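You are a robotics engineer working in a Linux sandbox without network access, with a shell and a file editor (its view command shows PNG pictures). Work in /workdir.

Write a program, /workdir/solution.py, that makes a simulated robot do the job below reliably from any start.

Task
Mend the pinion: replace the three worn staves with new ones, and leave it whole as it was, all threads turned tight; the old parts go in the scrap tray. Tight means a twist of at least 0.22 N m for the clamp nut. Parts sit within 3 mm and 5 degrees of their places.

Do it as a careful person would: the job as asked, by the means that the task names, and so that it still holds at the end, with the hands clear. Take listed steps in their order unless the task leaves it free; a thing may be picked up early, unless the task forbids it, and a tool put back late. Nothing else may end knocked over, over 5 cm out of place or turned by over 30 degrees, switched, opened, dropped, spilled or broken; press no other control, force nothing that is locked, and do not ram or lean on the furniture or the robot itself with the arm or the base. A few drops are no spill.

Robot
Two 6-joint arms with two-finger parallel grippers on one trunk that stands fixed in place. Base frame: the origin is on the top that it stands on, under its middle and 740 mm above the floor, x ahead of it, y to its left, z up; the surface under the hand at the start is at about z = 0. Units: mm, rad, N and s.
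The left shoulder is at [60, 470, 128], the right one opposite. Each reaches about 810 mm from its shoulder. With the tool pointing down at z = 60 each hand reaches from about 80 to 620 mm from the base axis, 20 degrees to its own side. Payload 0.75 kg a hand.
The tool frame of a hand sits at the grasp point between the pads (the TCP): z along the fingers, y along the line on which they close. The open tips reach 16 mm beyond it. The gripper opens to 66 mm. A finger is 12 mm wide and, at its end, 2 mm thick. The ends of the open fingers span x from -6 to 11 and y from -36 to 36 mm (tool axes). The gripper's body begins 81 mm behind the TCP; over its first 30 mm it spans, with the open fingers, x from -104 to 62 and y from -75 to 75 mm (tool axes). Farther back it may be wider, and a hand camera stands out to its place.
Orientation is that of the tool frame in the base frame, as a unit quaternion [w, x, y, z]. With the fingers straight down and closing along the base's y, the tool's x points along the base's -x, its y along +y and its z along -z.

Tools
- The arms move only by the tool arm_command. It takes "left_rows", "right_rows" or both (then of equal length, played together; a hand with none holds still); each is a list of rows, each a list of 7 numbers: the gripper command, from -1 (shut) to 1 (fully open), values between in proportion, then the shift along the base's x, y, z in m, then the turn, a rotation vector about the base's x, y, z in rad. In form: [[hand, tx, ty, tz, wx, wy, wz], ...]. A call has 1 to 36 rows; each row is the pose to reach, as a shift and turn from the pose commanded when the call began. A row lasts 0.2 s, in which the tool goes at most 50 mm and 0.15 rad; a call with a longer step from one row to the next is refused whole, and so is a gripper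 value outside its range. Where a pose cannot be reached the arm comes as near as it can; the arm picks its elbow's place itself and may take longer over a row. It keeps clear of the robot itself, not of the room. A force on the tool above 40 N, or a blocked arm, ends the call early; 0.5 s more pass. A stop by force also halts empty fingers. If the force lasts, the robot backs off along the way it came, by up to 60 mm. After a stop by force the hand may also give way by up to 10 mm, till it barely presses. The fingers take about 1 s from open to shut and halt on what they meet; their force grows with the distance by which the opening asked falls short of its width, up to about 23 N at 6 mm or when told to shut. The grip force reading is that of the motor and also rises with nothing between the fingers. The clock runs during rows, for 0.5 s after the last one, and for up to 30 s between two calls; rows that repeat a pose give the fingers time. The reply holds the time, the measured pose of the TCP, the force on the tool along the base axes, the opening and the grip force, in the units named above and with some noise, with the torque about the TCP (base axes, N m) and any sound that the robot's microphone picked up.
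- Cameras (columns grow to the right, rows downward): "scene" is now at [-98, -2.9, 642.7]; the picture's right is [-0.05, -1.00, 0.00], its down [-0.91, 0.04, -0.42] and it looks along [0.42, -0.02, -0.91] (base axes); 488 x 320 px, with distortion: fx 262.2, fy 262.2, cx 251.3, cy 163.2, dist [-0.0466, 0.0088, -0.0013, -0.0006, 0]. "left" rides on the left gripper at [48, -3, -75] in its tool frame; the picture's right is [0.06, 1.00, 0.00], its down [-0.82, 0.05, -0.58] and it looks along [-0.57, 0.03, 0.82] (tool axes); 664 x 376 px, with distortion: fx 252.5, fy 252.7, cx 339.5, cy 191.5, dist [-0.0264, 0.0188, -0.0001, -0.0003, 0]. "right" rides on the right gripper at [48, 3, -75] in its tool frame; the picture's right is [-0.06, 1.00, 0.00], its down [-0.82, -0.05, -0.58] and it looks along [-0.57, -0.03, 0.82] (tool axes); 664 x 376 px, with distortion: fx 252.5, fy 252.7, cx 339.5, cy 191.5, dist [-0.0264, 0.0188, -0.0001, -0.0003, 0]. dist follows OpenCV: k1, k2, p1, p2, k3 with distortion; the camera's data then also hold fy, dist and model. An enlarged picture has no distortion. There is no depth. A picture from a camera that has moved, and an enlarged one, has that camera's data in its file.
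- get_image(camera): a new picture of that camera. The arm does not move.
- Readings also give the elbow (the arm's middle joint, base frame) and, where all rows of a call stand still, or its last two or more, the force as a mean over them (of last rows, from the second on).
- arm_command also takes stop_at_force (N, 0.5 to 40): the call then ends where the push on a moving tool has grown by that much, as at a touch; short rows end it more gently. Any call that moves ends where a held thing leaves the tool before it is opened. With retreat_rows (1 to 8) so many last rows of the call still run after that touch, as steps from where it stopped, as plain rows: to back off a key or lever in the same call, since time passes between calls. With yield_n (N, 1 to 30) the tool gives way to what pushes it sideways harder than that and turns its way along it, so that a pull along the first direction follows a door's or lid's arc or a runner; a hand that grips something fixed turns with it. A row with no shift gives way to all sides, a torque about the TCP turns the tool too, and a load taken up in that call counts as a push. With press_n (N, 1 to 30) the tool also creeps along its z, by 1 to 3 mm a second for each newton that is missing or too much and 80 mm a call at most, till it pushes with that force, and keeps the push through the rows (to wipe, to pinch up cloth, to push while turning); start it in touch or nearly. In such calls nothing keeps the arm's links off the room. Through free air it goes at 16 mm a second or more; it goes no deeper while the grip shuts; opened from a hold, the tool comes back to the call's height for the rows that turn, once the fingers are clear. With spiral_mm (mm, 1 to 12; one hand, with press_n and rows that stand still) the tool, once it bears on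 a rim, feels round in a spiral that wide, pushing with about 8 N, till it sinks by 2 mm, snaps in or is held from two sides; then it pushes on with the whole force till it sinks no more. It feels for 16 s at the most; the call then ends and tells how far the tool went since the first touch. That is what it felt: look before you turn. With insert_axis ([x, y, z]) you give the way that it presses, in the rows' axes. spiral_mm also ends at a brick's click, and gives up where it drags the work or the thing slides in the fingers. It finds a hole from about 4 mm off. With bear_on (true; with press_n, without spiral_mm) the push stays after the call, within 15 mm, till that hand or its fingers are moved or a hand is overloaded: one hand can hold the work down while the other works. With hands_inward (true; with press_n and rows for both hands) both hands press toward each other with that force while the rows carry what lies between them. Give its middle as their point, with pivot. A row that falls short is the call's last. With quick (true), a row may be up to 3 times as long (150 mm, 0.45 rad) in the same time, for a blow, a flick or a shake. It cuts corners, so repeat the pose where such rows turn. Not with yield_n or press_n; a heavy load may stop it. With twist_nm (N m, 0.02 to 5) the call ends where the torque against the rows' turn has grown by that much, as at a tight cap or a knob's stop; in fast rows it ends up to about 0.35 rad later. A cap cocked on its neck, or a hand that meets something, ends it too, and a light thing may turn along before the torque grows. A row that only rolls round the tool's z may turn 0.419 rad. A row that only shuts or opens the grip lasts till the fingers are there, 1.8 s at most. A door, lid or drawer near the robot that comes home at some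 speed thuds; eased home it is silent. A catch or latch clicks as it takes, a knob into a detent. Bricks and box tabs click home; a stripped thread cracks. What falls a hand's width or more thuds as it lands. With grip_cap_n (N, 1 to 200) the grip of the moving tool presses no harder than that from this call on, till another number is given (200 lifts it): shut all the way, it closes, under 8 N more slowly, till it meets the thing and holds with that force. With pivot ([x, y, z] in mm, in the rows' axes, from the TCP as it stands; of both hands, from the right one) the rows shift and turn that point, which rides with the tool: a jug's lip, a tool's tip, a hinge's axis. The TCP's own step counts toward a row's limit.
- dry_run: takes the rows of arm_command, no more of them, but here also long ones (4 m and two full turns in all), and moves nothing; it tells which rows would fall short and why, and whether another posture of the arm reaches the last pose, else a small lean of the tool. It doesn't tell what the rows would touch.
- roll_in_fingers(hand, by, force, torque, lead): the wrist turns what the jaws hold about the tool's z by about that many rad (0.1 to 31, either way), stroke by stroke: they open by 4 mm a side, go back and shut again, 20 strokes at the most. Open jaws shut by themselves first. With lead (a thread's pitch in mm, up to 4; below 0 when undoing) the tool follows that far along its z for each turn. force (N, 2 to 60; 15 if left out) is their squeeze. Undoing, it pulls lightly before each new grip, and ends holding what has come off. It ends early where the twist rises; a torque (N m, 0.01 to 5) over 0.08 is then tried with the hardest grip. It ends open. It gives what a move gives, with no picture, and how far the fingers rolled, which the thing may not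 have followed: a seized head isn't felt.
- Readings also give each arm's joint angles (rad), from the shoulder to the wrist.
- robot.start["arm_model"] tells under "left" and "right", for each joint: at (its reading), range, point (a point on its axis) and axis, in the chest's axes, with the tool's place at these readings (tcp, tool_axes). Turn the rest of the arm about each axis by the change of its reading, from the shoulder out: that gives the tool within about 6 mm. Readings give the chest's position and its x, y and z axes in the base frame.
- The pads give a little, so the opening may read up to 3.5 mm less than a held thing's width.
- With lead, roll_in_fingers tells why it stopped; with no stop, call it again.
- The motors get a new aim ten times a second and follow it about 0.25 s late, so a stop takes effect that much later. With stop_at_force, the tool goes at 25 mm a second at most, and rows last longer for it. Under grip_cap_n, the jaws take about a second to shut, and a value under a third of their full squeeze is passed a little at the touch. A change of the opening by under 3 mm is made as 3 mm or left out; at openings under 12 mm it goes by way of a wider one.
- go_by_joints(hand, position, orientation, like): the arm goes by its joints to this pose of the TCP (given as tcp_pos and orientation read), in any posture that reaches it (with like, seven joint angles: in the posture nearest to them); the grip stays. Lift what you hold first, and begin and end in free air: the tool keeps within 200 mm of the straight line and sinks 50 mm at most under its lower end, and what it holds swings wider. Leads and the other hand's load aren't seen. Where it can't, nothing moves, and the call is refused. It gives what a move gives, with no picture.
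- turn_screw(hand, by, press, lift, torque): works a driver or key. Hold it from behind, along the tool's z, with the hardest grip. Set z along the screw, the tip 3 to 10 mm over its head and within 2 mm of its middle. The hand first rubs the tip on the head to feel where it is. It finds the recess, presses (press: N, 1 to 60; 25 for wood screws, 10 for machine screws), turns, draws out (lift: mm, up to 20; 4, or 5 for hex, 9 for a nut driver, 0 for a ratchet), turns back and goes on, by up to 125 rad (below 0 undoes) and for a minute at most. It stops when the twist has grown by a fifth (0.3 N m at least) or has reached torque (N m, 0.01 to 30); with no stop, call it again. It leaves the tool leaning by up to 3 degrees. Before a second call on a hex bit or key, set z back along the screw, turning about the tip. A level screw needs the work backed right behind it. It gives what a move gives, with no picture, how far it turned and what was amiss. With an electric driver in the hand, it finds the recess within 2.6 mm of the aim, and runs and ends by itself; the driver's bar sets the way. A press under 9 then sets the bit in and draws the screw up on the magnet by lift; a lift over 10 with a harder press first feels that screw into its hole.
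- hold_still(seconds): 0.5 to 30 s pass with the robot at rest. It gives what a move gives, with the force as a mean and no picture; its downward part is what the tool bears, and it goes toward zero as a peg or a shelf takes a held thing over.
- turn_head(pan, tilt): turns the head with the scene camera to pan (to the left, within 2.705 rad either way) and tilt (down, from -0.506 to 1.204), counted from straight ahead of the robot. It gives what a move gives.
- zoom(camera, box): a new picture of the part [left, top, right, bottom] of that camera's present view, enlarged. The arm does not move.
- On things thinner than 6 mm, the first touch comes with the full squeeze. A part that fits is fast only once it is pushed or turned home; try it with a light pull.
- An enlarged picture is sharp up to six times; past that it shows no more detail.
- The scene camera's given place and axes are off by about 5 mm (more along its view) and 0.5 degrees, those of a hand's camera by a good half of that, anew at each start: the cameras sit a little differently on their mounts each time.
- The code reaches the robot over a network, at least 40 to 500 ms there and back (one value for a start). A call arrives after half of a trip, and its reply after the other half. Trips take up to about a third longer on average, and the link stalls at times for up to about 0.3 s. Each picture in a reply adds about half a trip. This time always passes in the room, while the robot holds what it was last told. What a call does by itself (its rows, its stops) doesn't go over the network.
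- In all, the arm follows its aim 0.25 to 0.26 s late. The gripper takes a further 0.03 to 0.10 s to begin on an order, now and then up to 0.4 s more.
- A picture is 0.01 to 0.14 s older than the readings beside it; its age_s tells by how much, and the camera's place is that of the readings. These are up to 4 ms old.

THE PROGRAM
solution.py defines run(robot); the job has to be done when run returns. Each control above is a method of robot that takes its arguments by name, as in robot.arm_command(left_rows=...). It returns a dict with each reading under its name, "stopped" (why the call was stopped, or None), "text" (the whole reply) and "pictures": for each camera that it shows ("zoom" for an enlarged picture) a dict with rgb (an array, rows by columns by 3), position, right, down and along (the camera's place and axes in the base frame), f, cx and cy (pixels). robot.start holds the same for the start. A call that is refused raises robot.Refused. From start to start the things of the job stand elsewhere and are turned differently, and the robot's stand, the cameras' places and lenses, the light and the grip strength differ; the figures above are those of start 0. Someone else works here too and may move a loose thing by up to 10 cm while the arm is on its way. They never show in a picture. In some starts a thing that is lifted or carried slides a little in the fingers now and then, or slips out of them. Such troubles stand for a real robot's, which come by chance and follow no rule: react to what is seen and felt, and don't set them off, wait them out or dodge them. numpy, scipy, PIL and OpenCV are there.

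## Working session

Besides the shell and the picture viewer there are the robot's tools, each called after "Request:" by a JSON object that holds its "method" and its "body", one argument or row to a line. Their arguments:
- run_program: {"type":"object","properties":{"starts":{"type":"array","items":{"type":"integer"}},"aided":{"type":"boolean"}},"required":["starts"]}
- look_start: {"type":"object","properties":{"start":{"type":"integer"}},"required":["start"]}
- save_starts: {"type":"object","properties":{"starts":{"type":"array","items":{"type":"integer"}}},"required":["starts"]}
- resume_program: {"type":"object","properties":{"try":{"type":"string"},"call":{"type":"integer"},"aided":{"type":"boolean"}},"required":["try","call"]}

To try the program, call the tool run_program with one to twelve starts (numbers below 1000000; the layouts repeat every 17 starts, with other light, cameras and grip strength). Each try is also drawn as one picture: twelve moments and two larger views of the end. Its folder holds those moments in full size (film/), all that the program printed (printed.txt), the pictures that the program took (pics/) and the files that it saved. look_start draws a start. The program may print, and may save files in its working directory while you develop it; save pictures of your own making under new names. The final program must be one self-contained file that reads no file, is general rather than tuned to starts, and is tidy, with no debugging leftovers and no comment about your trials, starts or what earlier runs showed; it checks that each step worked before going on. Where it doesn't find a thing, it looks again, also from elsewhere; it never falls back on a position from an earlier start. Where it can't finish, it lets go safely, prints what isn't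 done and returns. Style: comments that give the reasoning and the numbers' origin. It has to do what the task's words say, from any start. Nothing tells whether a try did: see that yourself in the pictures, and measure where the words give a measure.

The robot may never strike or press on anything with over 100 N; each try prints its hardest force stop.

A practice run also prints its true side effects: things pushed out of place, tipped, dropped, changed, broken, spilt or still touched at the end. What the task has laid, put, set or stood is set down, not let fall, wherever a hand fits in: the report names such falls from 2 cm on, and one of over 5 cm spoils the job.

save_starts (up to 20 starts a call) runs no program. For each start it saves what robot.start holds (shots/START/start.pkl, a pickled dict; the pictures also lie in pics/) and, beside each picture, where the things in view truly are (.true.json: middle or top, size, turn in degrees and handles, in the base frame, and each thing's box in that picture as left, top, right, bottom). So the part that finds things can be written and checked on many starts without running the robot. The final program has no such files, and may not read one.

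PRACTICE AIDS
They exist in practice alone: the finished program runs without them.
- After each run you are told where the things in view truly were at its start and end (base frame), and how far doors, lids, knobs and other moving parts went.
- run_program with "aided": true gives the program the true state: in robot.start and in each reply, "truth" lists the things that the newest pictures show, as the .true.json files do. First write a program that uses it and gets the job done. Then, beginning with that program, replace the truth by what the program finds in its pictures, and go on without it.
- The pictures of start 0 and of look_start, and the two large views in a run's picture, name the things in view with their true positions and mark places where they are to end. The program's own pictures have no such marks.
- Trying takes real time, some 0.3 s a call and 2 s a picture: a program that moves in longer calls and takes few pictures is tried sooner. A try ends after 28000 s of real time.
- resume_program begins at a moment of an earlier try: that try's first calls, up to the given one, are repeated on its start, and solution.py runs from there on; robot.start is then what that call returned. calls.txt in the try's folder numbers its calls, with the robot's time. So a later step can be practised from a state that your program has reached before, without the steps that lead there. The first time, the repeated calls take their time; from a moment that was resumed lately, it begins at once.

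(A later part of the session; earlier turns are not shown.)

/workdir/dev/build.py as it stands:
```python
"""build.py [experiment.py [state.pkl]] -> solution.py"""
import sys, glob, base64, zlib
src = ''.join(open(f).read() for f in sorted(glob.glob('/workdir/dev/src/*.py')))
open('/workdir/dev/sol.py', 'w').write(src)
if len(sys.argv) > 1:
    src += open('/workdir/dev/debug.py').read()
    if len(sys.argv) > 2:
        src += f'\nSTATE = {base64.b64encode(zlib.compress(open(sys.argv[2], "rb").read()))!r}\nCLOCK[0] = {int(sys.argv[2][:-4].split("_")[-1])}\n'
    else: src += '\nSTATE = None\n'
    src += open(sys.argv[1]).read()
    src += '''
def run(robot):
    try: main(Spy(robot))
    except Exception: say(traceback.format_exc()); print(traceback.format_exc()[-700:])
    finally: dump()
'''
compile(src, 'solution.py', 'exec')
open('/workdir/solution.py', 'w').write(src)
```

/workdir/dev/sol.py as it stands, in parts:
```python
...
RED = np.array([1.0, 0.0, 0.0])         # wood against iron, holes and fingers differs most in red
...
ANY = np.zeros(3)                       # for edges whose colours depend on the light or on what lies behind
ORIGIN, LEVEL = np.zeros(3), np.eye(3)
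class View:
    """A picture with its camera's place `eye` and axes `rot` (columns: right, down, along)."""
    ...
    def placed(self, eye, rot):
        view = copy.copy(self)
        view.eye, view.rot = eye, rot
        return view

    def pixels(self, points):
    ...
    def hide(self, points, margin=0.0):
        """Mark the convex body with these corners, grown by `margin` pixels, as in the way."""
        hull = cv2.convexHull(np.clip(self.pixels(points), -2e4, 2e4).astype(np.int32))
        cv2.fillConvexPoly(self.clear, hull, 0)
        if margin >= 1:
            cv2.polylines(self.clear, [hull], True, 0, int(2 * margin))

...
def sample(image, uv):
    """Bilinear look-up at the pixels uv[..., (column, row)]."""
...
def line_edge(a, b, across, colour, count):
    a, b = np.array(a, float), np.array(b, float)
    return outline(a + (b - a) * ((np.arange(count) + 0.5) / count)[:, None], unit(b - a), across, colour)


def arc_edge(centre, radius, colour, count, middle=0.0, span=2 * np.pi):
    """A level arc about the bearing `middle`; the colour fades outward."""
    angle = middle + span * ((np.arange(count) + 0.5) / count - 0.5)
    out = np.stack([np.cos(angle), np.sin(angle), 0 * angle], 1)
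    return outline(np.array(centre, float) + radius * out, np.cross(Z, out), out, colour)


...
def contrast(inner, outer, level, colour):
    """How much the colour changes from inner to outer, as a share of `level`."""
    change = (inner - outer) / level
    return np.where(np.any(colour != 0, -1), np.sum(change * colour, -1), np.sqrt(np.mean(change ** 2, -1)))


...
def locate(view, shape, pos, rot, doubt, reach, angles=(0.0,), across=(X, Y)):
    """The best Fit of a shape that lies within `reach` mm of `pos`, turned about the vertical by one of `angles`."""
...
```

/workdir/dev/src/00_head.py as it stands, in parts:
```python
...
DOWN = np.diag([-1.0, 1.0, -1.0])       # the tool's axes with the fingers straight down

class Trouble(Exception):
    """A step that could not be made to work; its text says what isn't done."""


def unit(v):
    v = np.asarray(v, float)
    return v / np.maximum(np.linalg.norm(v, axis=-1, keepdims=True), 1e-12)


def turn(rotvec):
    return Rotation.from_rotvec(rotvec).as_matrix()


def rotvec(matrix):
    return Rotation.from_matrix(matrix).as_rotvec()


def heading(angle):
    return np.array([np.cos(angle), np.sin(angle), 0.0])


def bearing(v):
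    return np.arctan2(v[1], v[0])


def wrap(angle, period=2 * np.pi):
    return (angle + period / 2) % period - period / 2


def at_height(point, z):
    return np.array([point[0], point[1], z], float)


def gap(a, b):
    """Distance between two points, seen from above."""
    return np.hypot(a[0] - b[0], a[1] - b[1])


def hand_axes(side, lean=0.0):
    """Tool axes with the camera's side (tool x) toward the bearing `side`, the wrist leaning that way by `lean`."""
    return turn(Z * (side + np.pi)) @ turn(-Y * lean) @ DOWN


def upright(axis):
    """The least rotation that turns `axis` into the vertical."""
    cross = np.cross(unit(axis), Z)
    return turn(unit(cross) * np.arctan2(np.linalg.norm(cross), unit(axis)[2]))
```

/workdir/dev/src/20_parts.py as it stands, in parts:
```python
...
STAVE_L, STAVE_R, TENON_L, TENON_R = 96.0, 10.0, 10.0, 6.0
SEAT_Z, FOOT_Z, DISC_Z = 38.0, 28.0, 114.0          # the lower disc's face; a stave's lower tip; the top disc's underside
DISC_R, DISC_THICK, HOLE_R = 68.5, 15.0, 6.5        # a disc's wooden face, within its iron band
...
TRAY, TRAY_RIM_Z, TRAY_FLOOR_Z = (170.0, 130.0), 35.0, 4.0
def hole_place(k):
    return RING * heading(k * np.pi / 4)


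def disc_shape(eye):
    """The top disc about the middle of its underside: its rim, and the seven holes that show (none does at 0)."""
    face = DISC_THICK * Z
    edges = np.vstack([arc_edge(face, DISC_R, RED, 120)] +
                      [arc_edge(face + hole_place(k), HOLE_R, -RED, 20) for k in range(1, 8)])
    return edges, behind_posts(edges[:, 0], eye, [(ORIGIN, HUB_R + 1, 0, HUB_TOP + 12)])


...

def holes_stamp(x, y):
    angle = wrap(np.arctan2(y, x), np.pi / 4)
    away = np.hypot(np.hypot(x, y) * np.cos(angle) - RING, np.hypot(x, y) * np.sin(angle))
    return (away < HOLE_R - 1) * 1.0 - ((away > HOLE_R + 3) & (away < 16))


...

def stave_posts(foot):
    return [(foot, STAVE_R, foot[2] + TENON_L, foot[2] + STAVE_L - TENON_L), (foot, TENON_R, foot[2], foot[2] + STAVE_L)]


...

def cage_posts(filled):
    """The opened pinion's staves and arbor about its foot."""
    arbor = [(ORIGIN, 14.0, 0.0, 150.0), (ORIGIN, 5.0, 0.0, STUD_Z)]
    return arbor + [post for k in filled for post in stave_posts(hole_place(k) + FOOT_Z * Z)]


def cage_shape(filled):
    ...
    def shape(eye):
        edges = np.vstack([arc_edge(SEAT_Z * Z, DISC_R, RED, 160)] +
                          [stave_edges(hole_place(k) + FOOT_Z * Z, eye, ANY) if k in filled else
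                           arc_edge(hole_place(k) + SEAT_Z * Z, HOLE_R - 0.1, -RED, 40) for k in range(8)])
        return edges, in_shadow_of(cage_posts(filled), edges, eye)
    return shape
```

```bash
cd /workdir; python3 - <<'E'
p='dev/src/00_head.py'; s=open(p).read()
s=s.replace('''class Trouble(Exception):
    """A step that could not be made to work; its text says what isn't done."""
''','''class Trouble(Exception):
    """A step that could not be made to work; its text says why."""


class Mishap(Trouble):
    """One try at a step went wrong; the step may be tried again."""
''')
s=s.replace('''def upright(axis):''','''def with_point_at(place, rot, point):
    """The tool's pose with axes `rot` that brings `point` (tool frame) to `place`."""
    return place - rot @ point, rot


def yaw_of(rot):
    return bearing(rot[:, 0])


def tilt_of(rot):
    return np.arccos(np.clip(rot[2, 2], -1, 1))


def upright(axis):''')
open(p,'w').write(s)

p='dev/src/20_parts.py'; s=open(p).read()
s=s.replace('''    """The top disc about the middle of its underside: its rim, and the seven holes that show (none does at 0)."""''','''    """The top disc about the middle of its underside: its rim and its holes."""''')
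s=s.replace("for k in range(1, 8)])\n    return edges, behind_posts","for k in range(8)])\n    return edges, behind_posts")
s=s.replace('''def holes_stamp(x, y):''','''def blind_hole(view, pos, rot):
    """Which of the top disc's holes doesn't show on its face; that tells one way round from the seven others."""
    def change(k):
        middle = hole_place(k) + DISC_THICK * Z
        inner, outer = (sample(view.soft, view.pixels(pos + arc_edge(middle, r, ANY, 24)[:, 0] @ rot.T))
                        for r in (HOLE_R - 1.5, HOLE_R + 2))
        return np.mean(contrast(inner, outer, (inner + outer) / 2, ANY))
    return int(np.argmin([change(k) for k in range(8)]))


def holes_stamp(x, y):''')
s=s.replace('''def stave_posts(foot):''','''def tray_shape(eye):
    """The straight parts of the tray's rim, about the middle of its underside."""
    edges = np.vstack([line_edge(TRAY_RIM_Z * Z + out * a / 2 - along * (b / 2 - 15),
                                 TRAY_RIM_Z * Z + out * a / 2 + along * (b / 2 - 15), out, ANY, 30)
                       for out, along, (a, b) in ((X, Y, TRAY), (-X, Y, TRAY), (Y, X, TRAY[::-1]), (-Y, X, TRAY[::-1]))])
    return edges, np.zeros(len(edges), bool)


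def stave_posts(foot):''')
s=s.replace('''def cage_posts(filled):''','''def stave_corners(foot, rot):
    """Points that enclose a stave, for masking it in a picture."""
    return foot + np.vstack([arc_edge(z * Z, r + 1, ANY, 12)[:, 0] for z, r in (
        (0, TENON_R), (TENON_L, STAVE_R), (STAVE_L - TENON_L, STAVE_R), (STAVE_L, TENON_R))]) @ rot.T


def cage_posts(filled):''')
open(p,'w').write(s)
E
cat > dev/src/25_room.py <<'E'


# ---------------------------------------------------------------------------------------------------------------
# The hand's shape, and the room it needs

WIDEST = 66.0                           # the fingers' full opening
PAD_X, TIP_Z = 3.5, 16.0                # the pads' middle lies beside the roll axis; the tips lie beyond the TCP


def box(xs, ys, zs):
    return np.array([(x, y, z) for x in xs for y in ys for z in zs], float)


def finger_outline(width):
    """The fingertips' edges in the tool frame, as measured in the hand cameras' pictures."""
    edges = []
    for s in (-1, 1):
        y = s * width / 2
        edges += [line_edge([7, y, TIP_Z], [1, y, TIP_Z], s * Y, RED, 10),
                  line_edge([-1.6, y, 13], [-7.8, y, -24], s * Y, RED, 16),
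                  line_edge([9.4, y + s * 2.9, 13], [13.8, y + s * 20.8, -16], -s * Y - Z, RED, 16)]
    edges = np.vstack(edges)
    return edges, np.zeros(len(edges), bool)


def finger_bodies(width):
    """The fingers as convex bodies in the tool frame: each one's blade, and the carrier behind that."""
    blade = np.vstack([box((-1, 9), (0, 2), [TIP_Z]), box((-13, 19), (0, 42), [-50])])
    carrier = box((-13, 25), (0, 36), (-26, -70))
    return [body * [1, s, 1] + [0, s * width / 2, 0] for body in (blade, carrier) for s in (-1, 1)]


# The gripper's housing with the camera, the fingers' rail, and the wrist.
HAND = [box((-104, 70), (-24, 24), (-74, -130)), box((-40, 40), (-75, 75), (-72, -112)),
        box((-40, 40), (-40, 40), (-112, -240))]


def post_points(posts):
    """Points on the surface of upright cylinders (foot, radius, low, high)."""
    return np.vstack([arc_edge(at_height(foot, z), radius, ANY, 10 + int(radius / 3))[:, 0]
                      for foot, radius, low, high in posts for z in np.arange(high, low, -max(8, radius / 2))])


class Room:
    """Tells how far the hand, or other convex bodies that ride on it, stay from points on what stands about."""

    def __init__(self, bodies, points):
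        self.planes, self.points = [ConvexHull(body).equations for body in bodies], points

    def at(self, pos, rot):
        local = (self.points - pos) @ rot
        return min((local @ planes[:, :3].T + planes[:, 3]).max(1).min() for planes in self.planes)
E
cat > dev/src/30_arm.py <<'E'


# ---------------------------------------------------------------------------------------------------------------
# The arms

JOINTS = [0, 1, 3, 4, 5, 6]             # the third of the seven readings belongs to no joint
# Each joint sticks within about this angle of its aim (measured by reversing it in small steps).
STICK = np.array([6, 9, 9, 6, 4, 6]) * 1e-3
# A fading shiver, in multiples of STICK, lets each joint slip to the middle of that band: the hand then comes to
# rest within 0.5 mm of the same place from any side, instead of 5 mm.
SHIVER = [2.4, -2.4, 2.1, -1.9, 1.7, -1.5, 1.3, -1.1, 0.9, -0.7, 0.0]
MAST_ROOM = 200.0                       # this far from the head's mast the hand can turn and lean any way


class Arm:
    """One arm, steered by its joints. `pos` and `rot` are the TCP's pose as calibrated; `aim` is what was asked."""

    def __init__(self, robot, side):
        self.robot, self.side = robot, side
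        start = robot.start
        model = start['arm_model'][side]
        self.chest = np.array(start['chest position'])
        self.rest, self.points, self.limits = (np.array(model[k], float)[JOINTS] for k in ('at', 'point', 'range'))
        self.axes = unit(np.array(model['axis'])[JOINTS])
        self.rest_pos = np.array(model['tcp'])
        self.rest_rot = Rotation.from_matrix(np.array(model['tool_axes']).T).as_matrix()
        self.shoulder = self.chest + self.points[1]
        self.zeros, self.shift = np.zeros(6), np.zeros(3)       # the joints' and the base's errors
        self.sag = np.zeros(6)                                  # how far the joints hang behind their aim at rest
        self.opening = WIDEST
        self.read(start)
        self.aim, self.astray = self.joints.copy(), True
        self.lens = View(start['pictures'][side])
        self.eye, self.eye_rot = self.in_hand(self.lens.eye, self.lens.rot)
        self.mount = self.eye, self.eye_rot

    # Kinematics

    def chain(self, joints):
        """The TCP's place and axes at these joint angles, and its Jacobian."""
        rot, pos, points, axes = np.eye(3), self.chest, [], []
        turns = turn(self.axes * (joints - self.rest)[:, None])
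        for point, axis, own in zip(self.points, self.axes, turns):
            points.append(pos + rot @ point)
            axes.append(rot @ axis)
            pos, rot = pos + rot @ (point - own @ point), rot @ own
        tcp, axes = pos + rot @ self.rest_pos, np.array(axes)
        return tcp, rot @ self.rest_rot, np.vstack([np.cross(axes, tcp - np.array(points)).T, axes.T])

    def pose(self, joints):
        pos, rot, _ = self.chain(joints + self.zeros)
        return pos + self.shift, rot

    def in_hand(self, pos, rot):
        """A pose in the base frame, told in the tool frame."""
        return self.rot.T @ (pos - self.pos), self.rot.T @ rot

    def in_base(self, pos, rot):
        return self.pos + self.rot @ pos, self.rot @ rot

    def solve(self, pos, rot, near=None, spare=0.0):
        """The joint readings for that pose, elbow up; None if it is out of reach or within `spare` of a limit."""
        if np.linalg.norm(pos - 200 * rot[:, 2] - self.shoulder) > 620:     # the wrist, 200 mm behind the TCP
            return None
        if near is None:
            swing = bearing(pos - self.shoulder) - bearing(self.points[4] - self.points[1])
            near = np.array([self.rest[0] + wrap(swing) * self.axes[0, 2], 0.2, 1.3, 0.0, 1.5, 0.0])
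            left = rot @ self.pose(near)[1].T
            near[5] = bearing(left[:, 0]) * self.chain(near)[2][5, 5]
        joints = near.copy()
        for _ in range(30):
            now, axes, jacobian = self.chain(joints + self.zeros)
            error = np.r_[pos - self.shift - now, rotvec(rot @ axes.T)]
            step = np.linalg.lstsq(jacobian, error, rcond=None)[0]
            joints += step * min(1.0, 0.3 / max(np.abs(step).max(), 1e-12))
            if np.abs(step).max() < 1e-4:
                joints[5] = wrap(joints[5])
                # The elbow is kept 0.3 rad from straight, where the arm would lose its hold on the distance.
                low, high = self.limits[:, 0] + [0, 0, 0.27, 0, 0, 0] + spare, self.limits[:, 1] - spare
                return joints if np.all((low < joints) & (joints < high)) else None
        return None

    def reaches(self, pos, rot, spare=0.1):
        return self.solve(pos, rot, spare=spare) is not None

    def within_reach(self, pos, rot, about=None):
        """The pose, with the wrist leaning toward the shoulder about the TCP or a given point as far as need be."""
        about = pos if about is None else about
        axis = np.cross(Z, heading(bearing(self.shoulder - pos)))
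        for lean in turn(axis * np.arange(0, 0.9, 0.05)[:, None]):
            if self.reaches(about + lean @ (pos - about), lean @ rot, 0.05):
                return about + lean @ (pos - about), lean @ rot
        raise Mishap(f'the {self.side} arm cannot reach {np.round(pos)}')

    def way_up(self, pos, rot, height):
        """Poses that lead from this one straight up to `height`, and there away from the mast."""
        places = [at_height(pos, z) for z in np.linspace(pos[2], height, 2 + int(abs(height - pos[2]) / 25))[1:]]
        if gap(pos, ORIGIN) < MAST_ROOM:
            places.append(at_height(MAST_ROOM * heading(bearing(pos)), height))
        return [self.within_reach(place, rot) for place in places]

    # Moving

    def read(self, reply):
        """Take a reply's readings. The angles come rounded to 0.1 degree, so the TCP's place refines them."""
        joints = np.array(reply[self.side + '_joint angles'])[JOINTS]
        tcp, _, jacobian = self.chain(joints)
        lever = jacobian[:3]
        trust = np.eye(3) * (0.15 / 6e-4) ** 2      # the place's noise over the angles' noise
        self.joints = joints + lever.T @ np.linalg.solve(lever @ lever.T + trust, reply[self.side + '_tcp_pos'] - tcp)
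        self.pos, self.rot = self.pose(self.joints)
        self.width = reply[self.side + '_width']
        self.torque = np.array(reply[self.side + '_wrist_torque'])
        self.reply = reply

    def play(self, aims):
        """Send the joints through these aims, one a row."""
        grip = 2 * self.opening / WIDEST - 1
        for first in range(0, len(aims), 36):
            part = aims[first:first + 36]
            pos, rot, _ = self.chain(self.aim)
            rows, twist = [], np.zeros(3)
            for aim in part:
                there, axes, _ = self.chain(aim)
                short = rotvec(axes @ rot.T)        # past a half turn the vector must go on growing, not flip
                twist = min((short, short - 2 * np.pi * unit(short)), key=lambda v: np.linalg.norm(v - twist))
                rows.append([float(v) for v in (grip, *((there - pos) / 1000), *twist)])
            self.read(self.robot.arm_command(**{self.side + '_rows': rows}))
            self.aim = part[-1]
            if self.reply['stopped']:
                # The robot has then set an aim of its own, which is only roughly known until the next `jump`.
                self.aim = self.joints + (0 if 'measured' in self.reply['stopped'] else self.sag)
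                self.astray = True
                raise Mishap(f'the {self.side} arm was stopped: {self.reply["stopped"]}')

    def jump(self, pos, rot):
        """Let the robot itself bring the hand to a pose in free air; afterwards its aim is known exactly."""
        aim = self.solve(pos, rot) + self.sag
        there, axes, _ = self.chain(aim)
        quaternion = np.roll(Rotation.from_matrix(axes).as_quat(), 1)
        self.read(self.robot.go_by_joints(hand=self.side, position=there.tolist(), orientation=quaternion.tolist(),
                                          like=np.insert(aim, 2, 0.0).tolist()))
        self.aim, self.astray = aim, False

    def shiver(self, size=1.0):
        self.play([self.aim + STICK * size * each for each in SHIVER])

    def target(self):
        """The pose in which the arm would come to rest with nothing in its way."""
        return self.pose(self.aim - self.sag)

    def glide(self, pos, rot, step=10.0, calm=False, pivot=ORIGIN):
        """Move the point `pivot` (tool frame) in a straight line, `step` mm a row; with calm, shiver at the end."""
        pos0, rot0 = self.target()
        twist = rotvec(rot @ rot0.T)
        a, b = pos0 + rot0 @ pivot, pos + rot @ pivot
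        length = max(np.linalg.norm(b - a), np.linalg.norm(pos - pos0))
        count = int(np.ceil(max(length / step, np.linalg.norm(twist) / min(0.1, step / 100), 1e-6)))
        joints, aims = self.aim - self.sag, []
        for share in np.arange(1, count + 1) / count:
            axes = turn(twist * share) @ rot0
            before, joints = joints, self.solve(a + (b - a) * share - axes @ pivot, axes, joints, -0.05)
            if joints is None or np.abs(joints - before).max() > 1.0:
                raise Mishap(f'the {self.side} arm cannot reach {np.round(pos)}')
            # Each moving joint is led by its sticking angle, so that the hand keeps to the line.
            aims.append(joints + self.sag + 0.8 * STICK * np.tanh((joints - before) / 1e-3))
        rest = joints + self.sag
        self.play(aims + ([rest + STICK * each for each in SHIVER] if calm else aims[-1:] * 2 + [rest]))

    def swing(self, *poses):
        """Take the TCP briskly through poses in free air. The hand turns as its joints do, which spares their ends."""
        joints, aims = self.aim - self.sag, []
        for pos, rot in poses:
            begin, goal = self.pose(joints)[0], self.solve(pos, rot)
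            if goal is None:
                raise Mishap(f'the {self.side} arm cannot reach {np.round(pos)}')
            axes = [self.pose(joints + (goal - joints) * s)[1] for s in np.linspace(0, 1, 9)]
            angle = 8 * max(np.linalg.norm(rotvec(b @ a.T)) for a, b in zip(axes, axes[1:]))
            count = int(np.ceil(max(np.linalg.norm(pos - begin) / 30, angle / 0.13, 1e-6)))
            dwell = 2 if count > 1 else 0       # the arm trails by over a row, and would cut the corners
            aims += aims[-1:] * dwell
            for share in np.arange(1, count + 1) / count:
                between = joints + (goal - joints) * share
                straight = self.solve(begin + (pos - begin) * share, self.pose(between)[1], between, -0.25)
                if straight is None:
                    raise Mishap(f'the {self.side} arm finds no way to {np.round(pos)}')
                aims.append(straight + self.sag)
            aims += aims[-1:] * dwell
            joints = goal
        self.play(aims + aims[-1:])

    def travel(self, pos, rot, height):
        """Up to `height`, across, and down to the pose."""
        up = self.way_up(*self.target(), height)
        if self.astray:
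            self.swing(*up)
            self.jump(*up[-1])
            up = []
        self.swing(*up, *self.way_up(pos, rot, height)[::-1], (pos, rot))

    def place(self, pos, rot, within=0.7, point=ORIGIN, tries=5):
        """Bring the hand to rest in free air with `point` (tool frame) that near its place; learns the sag."""
        for attempt in range(tries):
            self.glide(pos, rot, calm=True)
            # Later rounds learn only in part, since what is left then is mostly chance.
            self.sag = self.sag + (self.aim - self.joints - self.sag) * (1.0 if attempt == 0 else 0.6)
            miss = self.pos + self.rot @ point - pos - rot @ point
            if np.linalg.norm(miss * [1, 1, 0.6]) < within:
                break

    def lift(self, by, step=10.0):
        pos, rot = self.target()
        self.glide(pos + by * Z, rot, step)

    def lower(self, pos, rot, step=4.0):
        """Glide down to a pose. Friction leaves the hand some 3 mm short, which a second move makes up."""
        self.glide(pos, rot, step)
        short = self.pos[2] - pos[2]
        if short > 6.5:
            raise Mishap(f'something is in the way of the {self.side} hand')
        if short > 0.8:
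            self.lift(-short, 2.0)

    def roll(self, by):
        """Turn the hand about its own axis, anticlockwise as seen from above."""
        count = int(np.ceil(abs(by) / 0.3 + 1e-6))
        step = np.eye(6)[5] * by / count * np.sign(self.chain(self.aim)[2][5, 5])
        self.play([self.aim + step * min(i + 1, count) for i in range(count + 1)])

    def lag(self):
        """How far the hand is held off its target; each mm stands for about 2.5 N."""
        return self.pos - self.target()[0]

    def touch(self, most):
        """Sink by up to `most` mm until something bears the hand, then take the weight off again."""
        free = self.lag()[2]
        for _ in range(int(most / 2.5)):
            self.lift(-2.5, 1.25)
            if self.lag()[2] - free > 4.0:      # more than the joints' sticking can account for
                self.lift(self.lag()[2] - 1.0, 2.0)
                return True
        return False

    def fingers(self, opening):
        """Open or shut the fingers in place; 0 grips with the full force."""
        self.opening = opening
        self.play([self.aim] * (3 + int(abs(opening - self.width) / 12)))       # some 13 mm a row, begun late

    # Looking

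    def look(self, around=None, zoom=2.5):
        """A picture from the hand's camera, enlarged about a point if one is given, with the fingers masked."""
        eye, rot = self.in_base(self.eye, self.eye_rot)
        if around is None:
            picture = self.robot.get_image(camera=self.side)['pictures'][self.side]
        else:
            picture = enlarged(self.robot, self.side, self.lens.placed(eye, rot), around, zoom)
        view = View(picture).placed(eye, rot)
        for body in finger_bodies(self.width):
            view.hide(self.pos + body @ self.rot.T, view.focal[0] / 80)
        return view

    def find_fingers(self):
        """Find where the camera truly sits on the hand (up to 7 mm from its given place) from the fingertips."""
        def shape(eye):
            return finger_outline(self.width)
        view = View(enlarged(self.robot, self.side, self.lens.placed(*self.mount), 10 * Z, 1.7)).placed(*self.mount)
        fit = max((locate(view, shape, view.rot[:, 2] * depth, LEVEL, [4, 4, 4] + [0.003] * 3, 12, across=view.rot.T)
                   for depth in (-5, 0, 5)), key=lambda fit: fit.count)
        if fit.share < 0.7:
            return False
        self.mount = self.eye, self.eye_rot = fit.rot.T @ (view.eye - fit.pos), fit.rot.T @ view.rot
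        return True

    def calibrate(self, sightings, pos, rot):
        """Solve the arm's errors from sightings of a thing that truly has the pose (pos, rot).

        A sighting holds the joints' readings and the thing's pose in the camera's frame. Unknown are the joints'
        zeros, a shift of the base that takes up the scene camera's error, and what is left of the hand camera's.
        Returns the largest miss that remains, in mm.
        """
        # How large each of these errors runs: the wrist's joints are the worst.
        usual = np.r_[0.02, 0.01, 0.012, 0.04, 0.04, 0.04, 5, 5, 0.7, [0.4] * 3, [0.004] * 3]
        noise = np.r_[[0.35] * 3, [0.003] * 3]

        def take(errors):
            self.zeros, self.shift = errors[:6], errors[6:9]
            self.eye, self.eye_rot = self.mount[0] + errors[9:12], turn(errors[12:]) @ self.mount[1]
            misses = []
            for joints, seen_pos, seen_rot in sightings:
                tcp, axes = self.pose(joints)
                misses.append(np.r_[tcp + axes @ (self.eye + self.eye_rot @ seen_pos) - pos,
                                    rotvec(axes @ self.eye_rot @ seen_rot @ rot.T)])
            return np.array(misses)

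        solved = least_squares(lambda e: np.r_[(take(e * usual) / noise).ravel(), e], np.zeros(15)).x * usual
        worst = np.linalg.norm(take(solved)[:, :3], axis=1).max()
        self.read(self.reply)
        return worst


def enlarged(robot, camera, view, point, zoom):
    """A new picture from that camera, whose present view is given, enlarged about a point."""
    size = np.array(view.rgb.shape[1::-1])
    half = np.round(size / zoom / 2)
    middle = np.clip(np.round(view.pixels(point)), half, size - half)
    return robot.zoom(camera=camera, box=[int(v) for v in (*(middle - half), *(middle + half))])['pictures']['zoom']
E
rm dev/src/35_calib.py; python3 dev/build.py
cat > dev/t4.py <<'E'
from vw import *
import json, time
class R: pass
def things(n):
    f = glob.glob(f'/workdir/shots/{n}/pics/*scene.true.json')[0]; d = json.load(open(f)); return d if isinstance(d, list) else d.get('things', d)
r = R(); r.start = pickle.load(open('/workdir/shots/0/start.pkl', 'rb'))
A = {s: Arm(r, s) for s in ('left', 'right')}
GRIP = np.array([PAD_X, 0, 8.]); 
def plan(arm, foot, posts, sides):
    room = Room(HAND + finger_bodies(26), post_points(posts + [(ORIGIN, 42, 60, 450), (arm.shoulder, 80, 0, 200)]))
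    out = []
    for side, cost in sides:
        for lean in np.arange(-7, 8) * .1:
            p, Rr = with_point_at(foot + 78 * Z, hand_axes(side, lean), GRIP)
            c = room.at(p, Rr)
            out.append((min(c, 5) - 2.5 * abs(lean) - cost, c, side, lean, p, Rr))
    for sc, c, side, lean, p, Rr in sorted(out, key=lambda o: -o[0]):
        if arm.reaches(p + 30 * Z, Rr) and arm.reaches(p, Rr):
            try: w = arm.way_up(p, Rr, 275)
            except Mishap: continue
            return c, side, lean, tilt_of(w[-1][1] @ DOWN)
for C in ([145, 40], [195, 40], [245, 40], [245, -10], [295, -10], [295, 40], [295, -60]):
    C = np.array(C + [0.])
    for s in A:
        line = f'{C[:2]} {s[0]}'; t = time.time()
        for k in (range(8) if len(sys.argv) > 1 else (2, 4, 7)):
            posts = [(C + f, rr, max(lo, 80), hi) for f, rr, lo, hi in cage_posts([j for j in range(8) if j != k])]
            res = plan(A[s], C + hole_place(k) + FOOT_Z * Z, posts, [(k * np.pi / 4 + d + f, abs(d) + f / 2) for d in np.arange(-6, 7) * .1 for f in (0, np.pi)])
            line += f' | {k}: ' + ('none' if res is None else f'c{res[0]:.1f} d{np.degrees(wrap(res[1] - k * np.pi / 4)):.0f} l{np.degrees(res[2]):.0f} t{np.degrees(res[3]):.0f}')
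        print(line, f'{time.time() - t:.1f}s')
E
cd dev; python3 t4.py
```

```text
[145.  40.] l | 2: c5.2 d0 l29 t29 | 4: c1.7 d29 l-11 t11 | 7: c4.9 d0 l23 t11 1.0s
[145.  40.] r | 2: c1.7 d-29 l-11 t25 | 4: c1.7 d29 l-11 t20 | 7: c4.9 d0 l23 t23 1.0s
[195.  40.] l | 2: c5.2 d0 l29 t29 | 4: c3.7 d0 l11 t11 | 7: c4.4 d0 l17 t7 1.0s
[195.  40.] r | 2: c1.7 d-29 l-11 t23 | 4: c3.7 d0 l11 t18 | 7: c4.9 d0 l23 t23 1.0s
[245.  40.] l | 2: c5.2 d0 l29 t29 | 4: c5.2 d0 l23 t23 | 7: c3.9 d0 l11 t7 1.0s
[245.  40.] r | 2: c1.7 d-29 l-11 t26 | 4: c5.2 d0 l23 t24 | 7: c4.9 d0 l23 t23 1.0s
[245. -10.] l | 2: c5.2 d0 l29 t29 | 4: c5.2 d0 l23 t23 | 7: c1.4 d0 l0 t17 1.0s
[245. -10.] r | 2: c3.1 d0 l6 t15 | 4: c5.2 d0 l23 t23 | 7: c4.9 d0 l23 t23 1.0s
[295. -10.] l | 2: c5.2 d0 l29 t29 | 4: c5.2 d0 l23 t23 | 7: c1.7 d-29 l-11 t23 1.0s
[295. -10.] r | 2: c1.2 d0 l0 t17 | 4: c5.2 d0 l23 t23 | 7: c4.9 d0 l23 t23 1.0s
[295.  40.] l | 2: c5.2 d0 l29 t29 | 4: c5.2 d0 l23 t23 | 7: c2.1 d0 l6 t12 1.0s
[295.  40.] r | 2: c1.6 d-34 l-11 t29 | 4: c5.2 d0 l23 t25 | 7: c4.9 d0 l23 t26 1.0s
[295. -60.] l | 2: c5.2 d0 l29 t29 | 4: c5.2 d0 l23 t29 | 7: c-1.4 d-6 l-17 t34 1.0s
[295. -60.] r | 2: c3.6 d0 l11 t9 | 4: c5.2 d0 l23 t23 | 7: c4.9 d0 l23 t23 1.0s
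```

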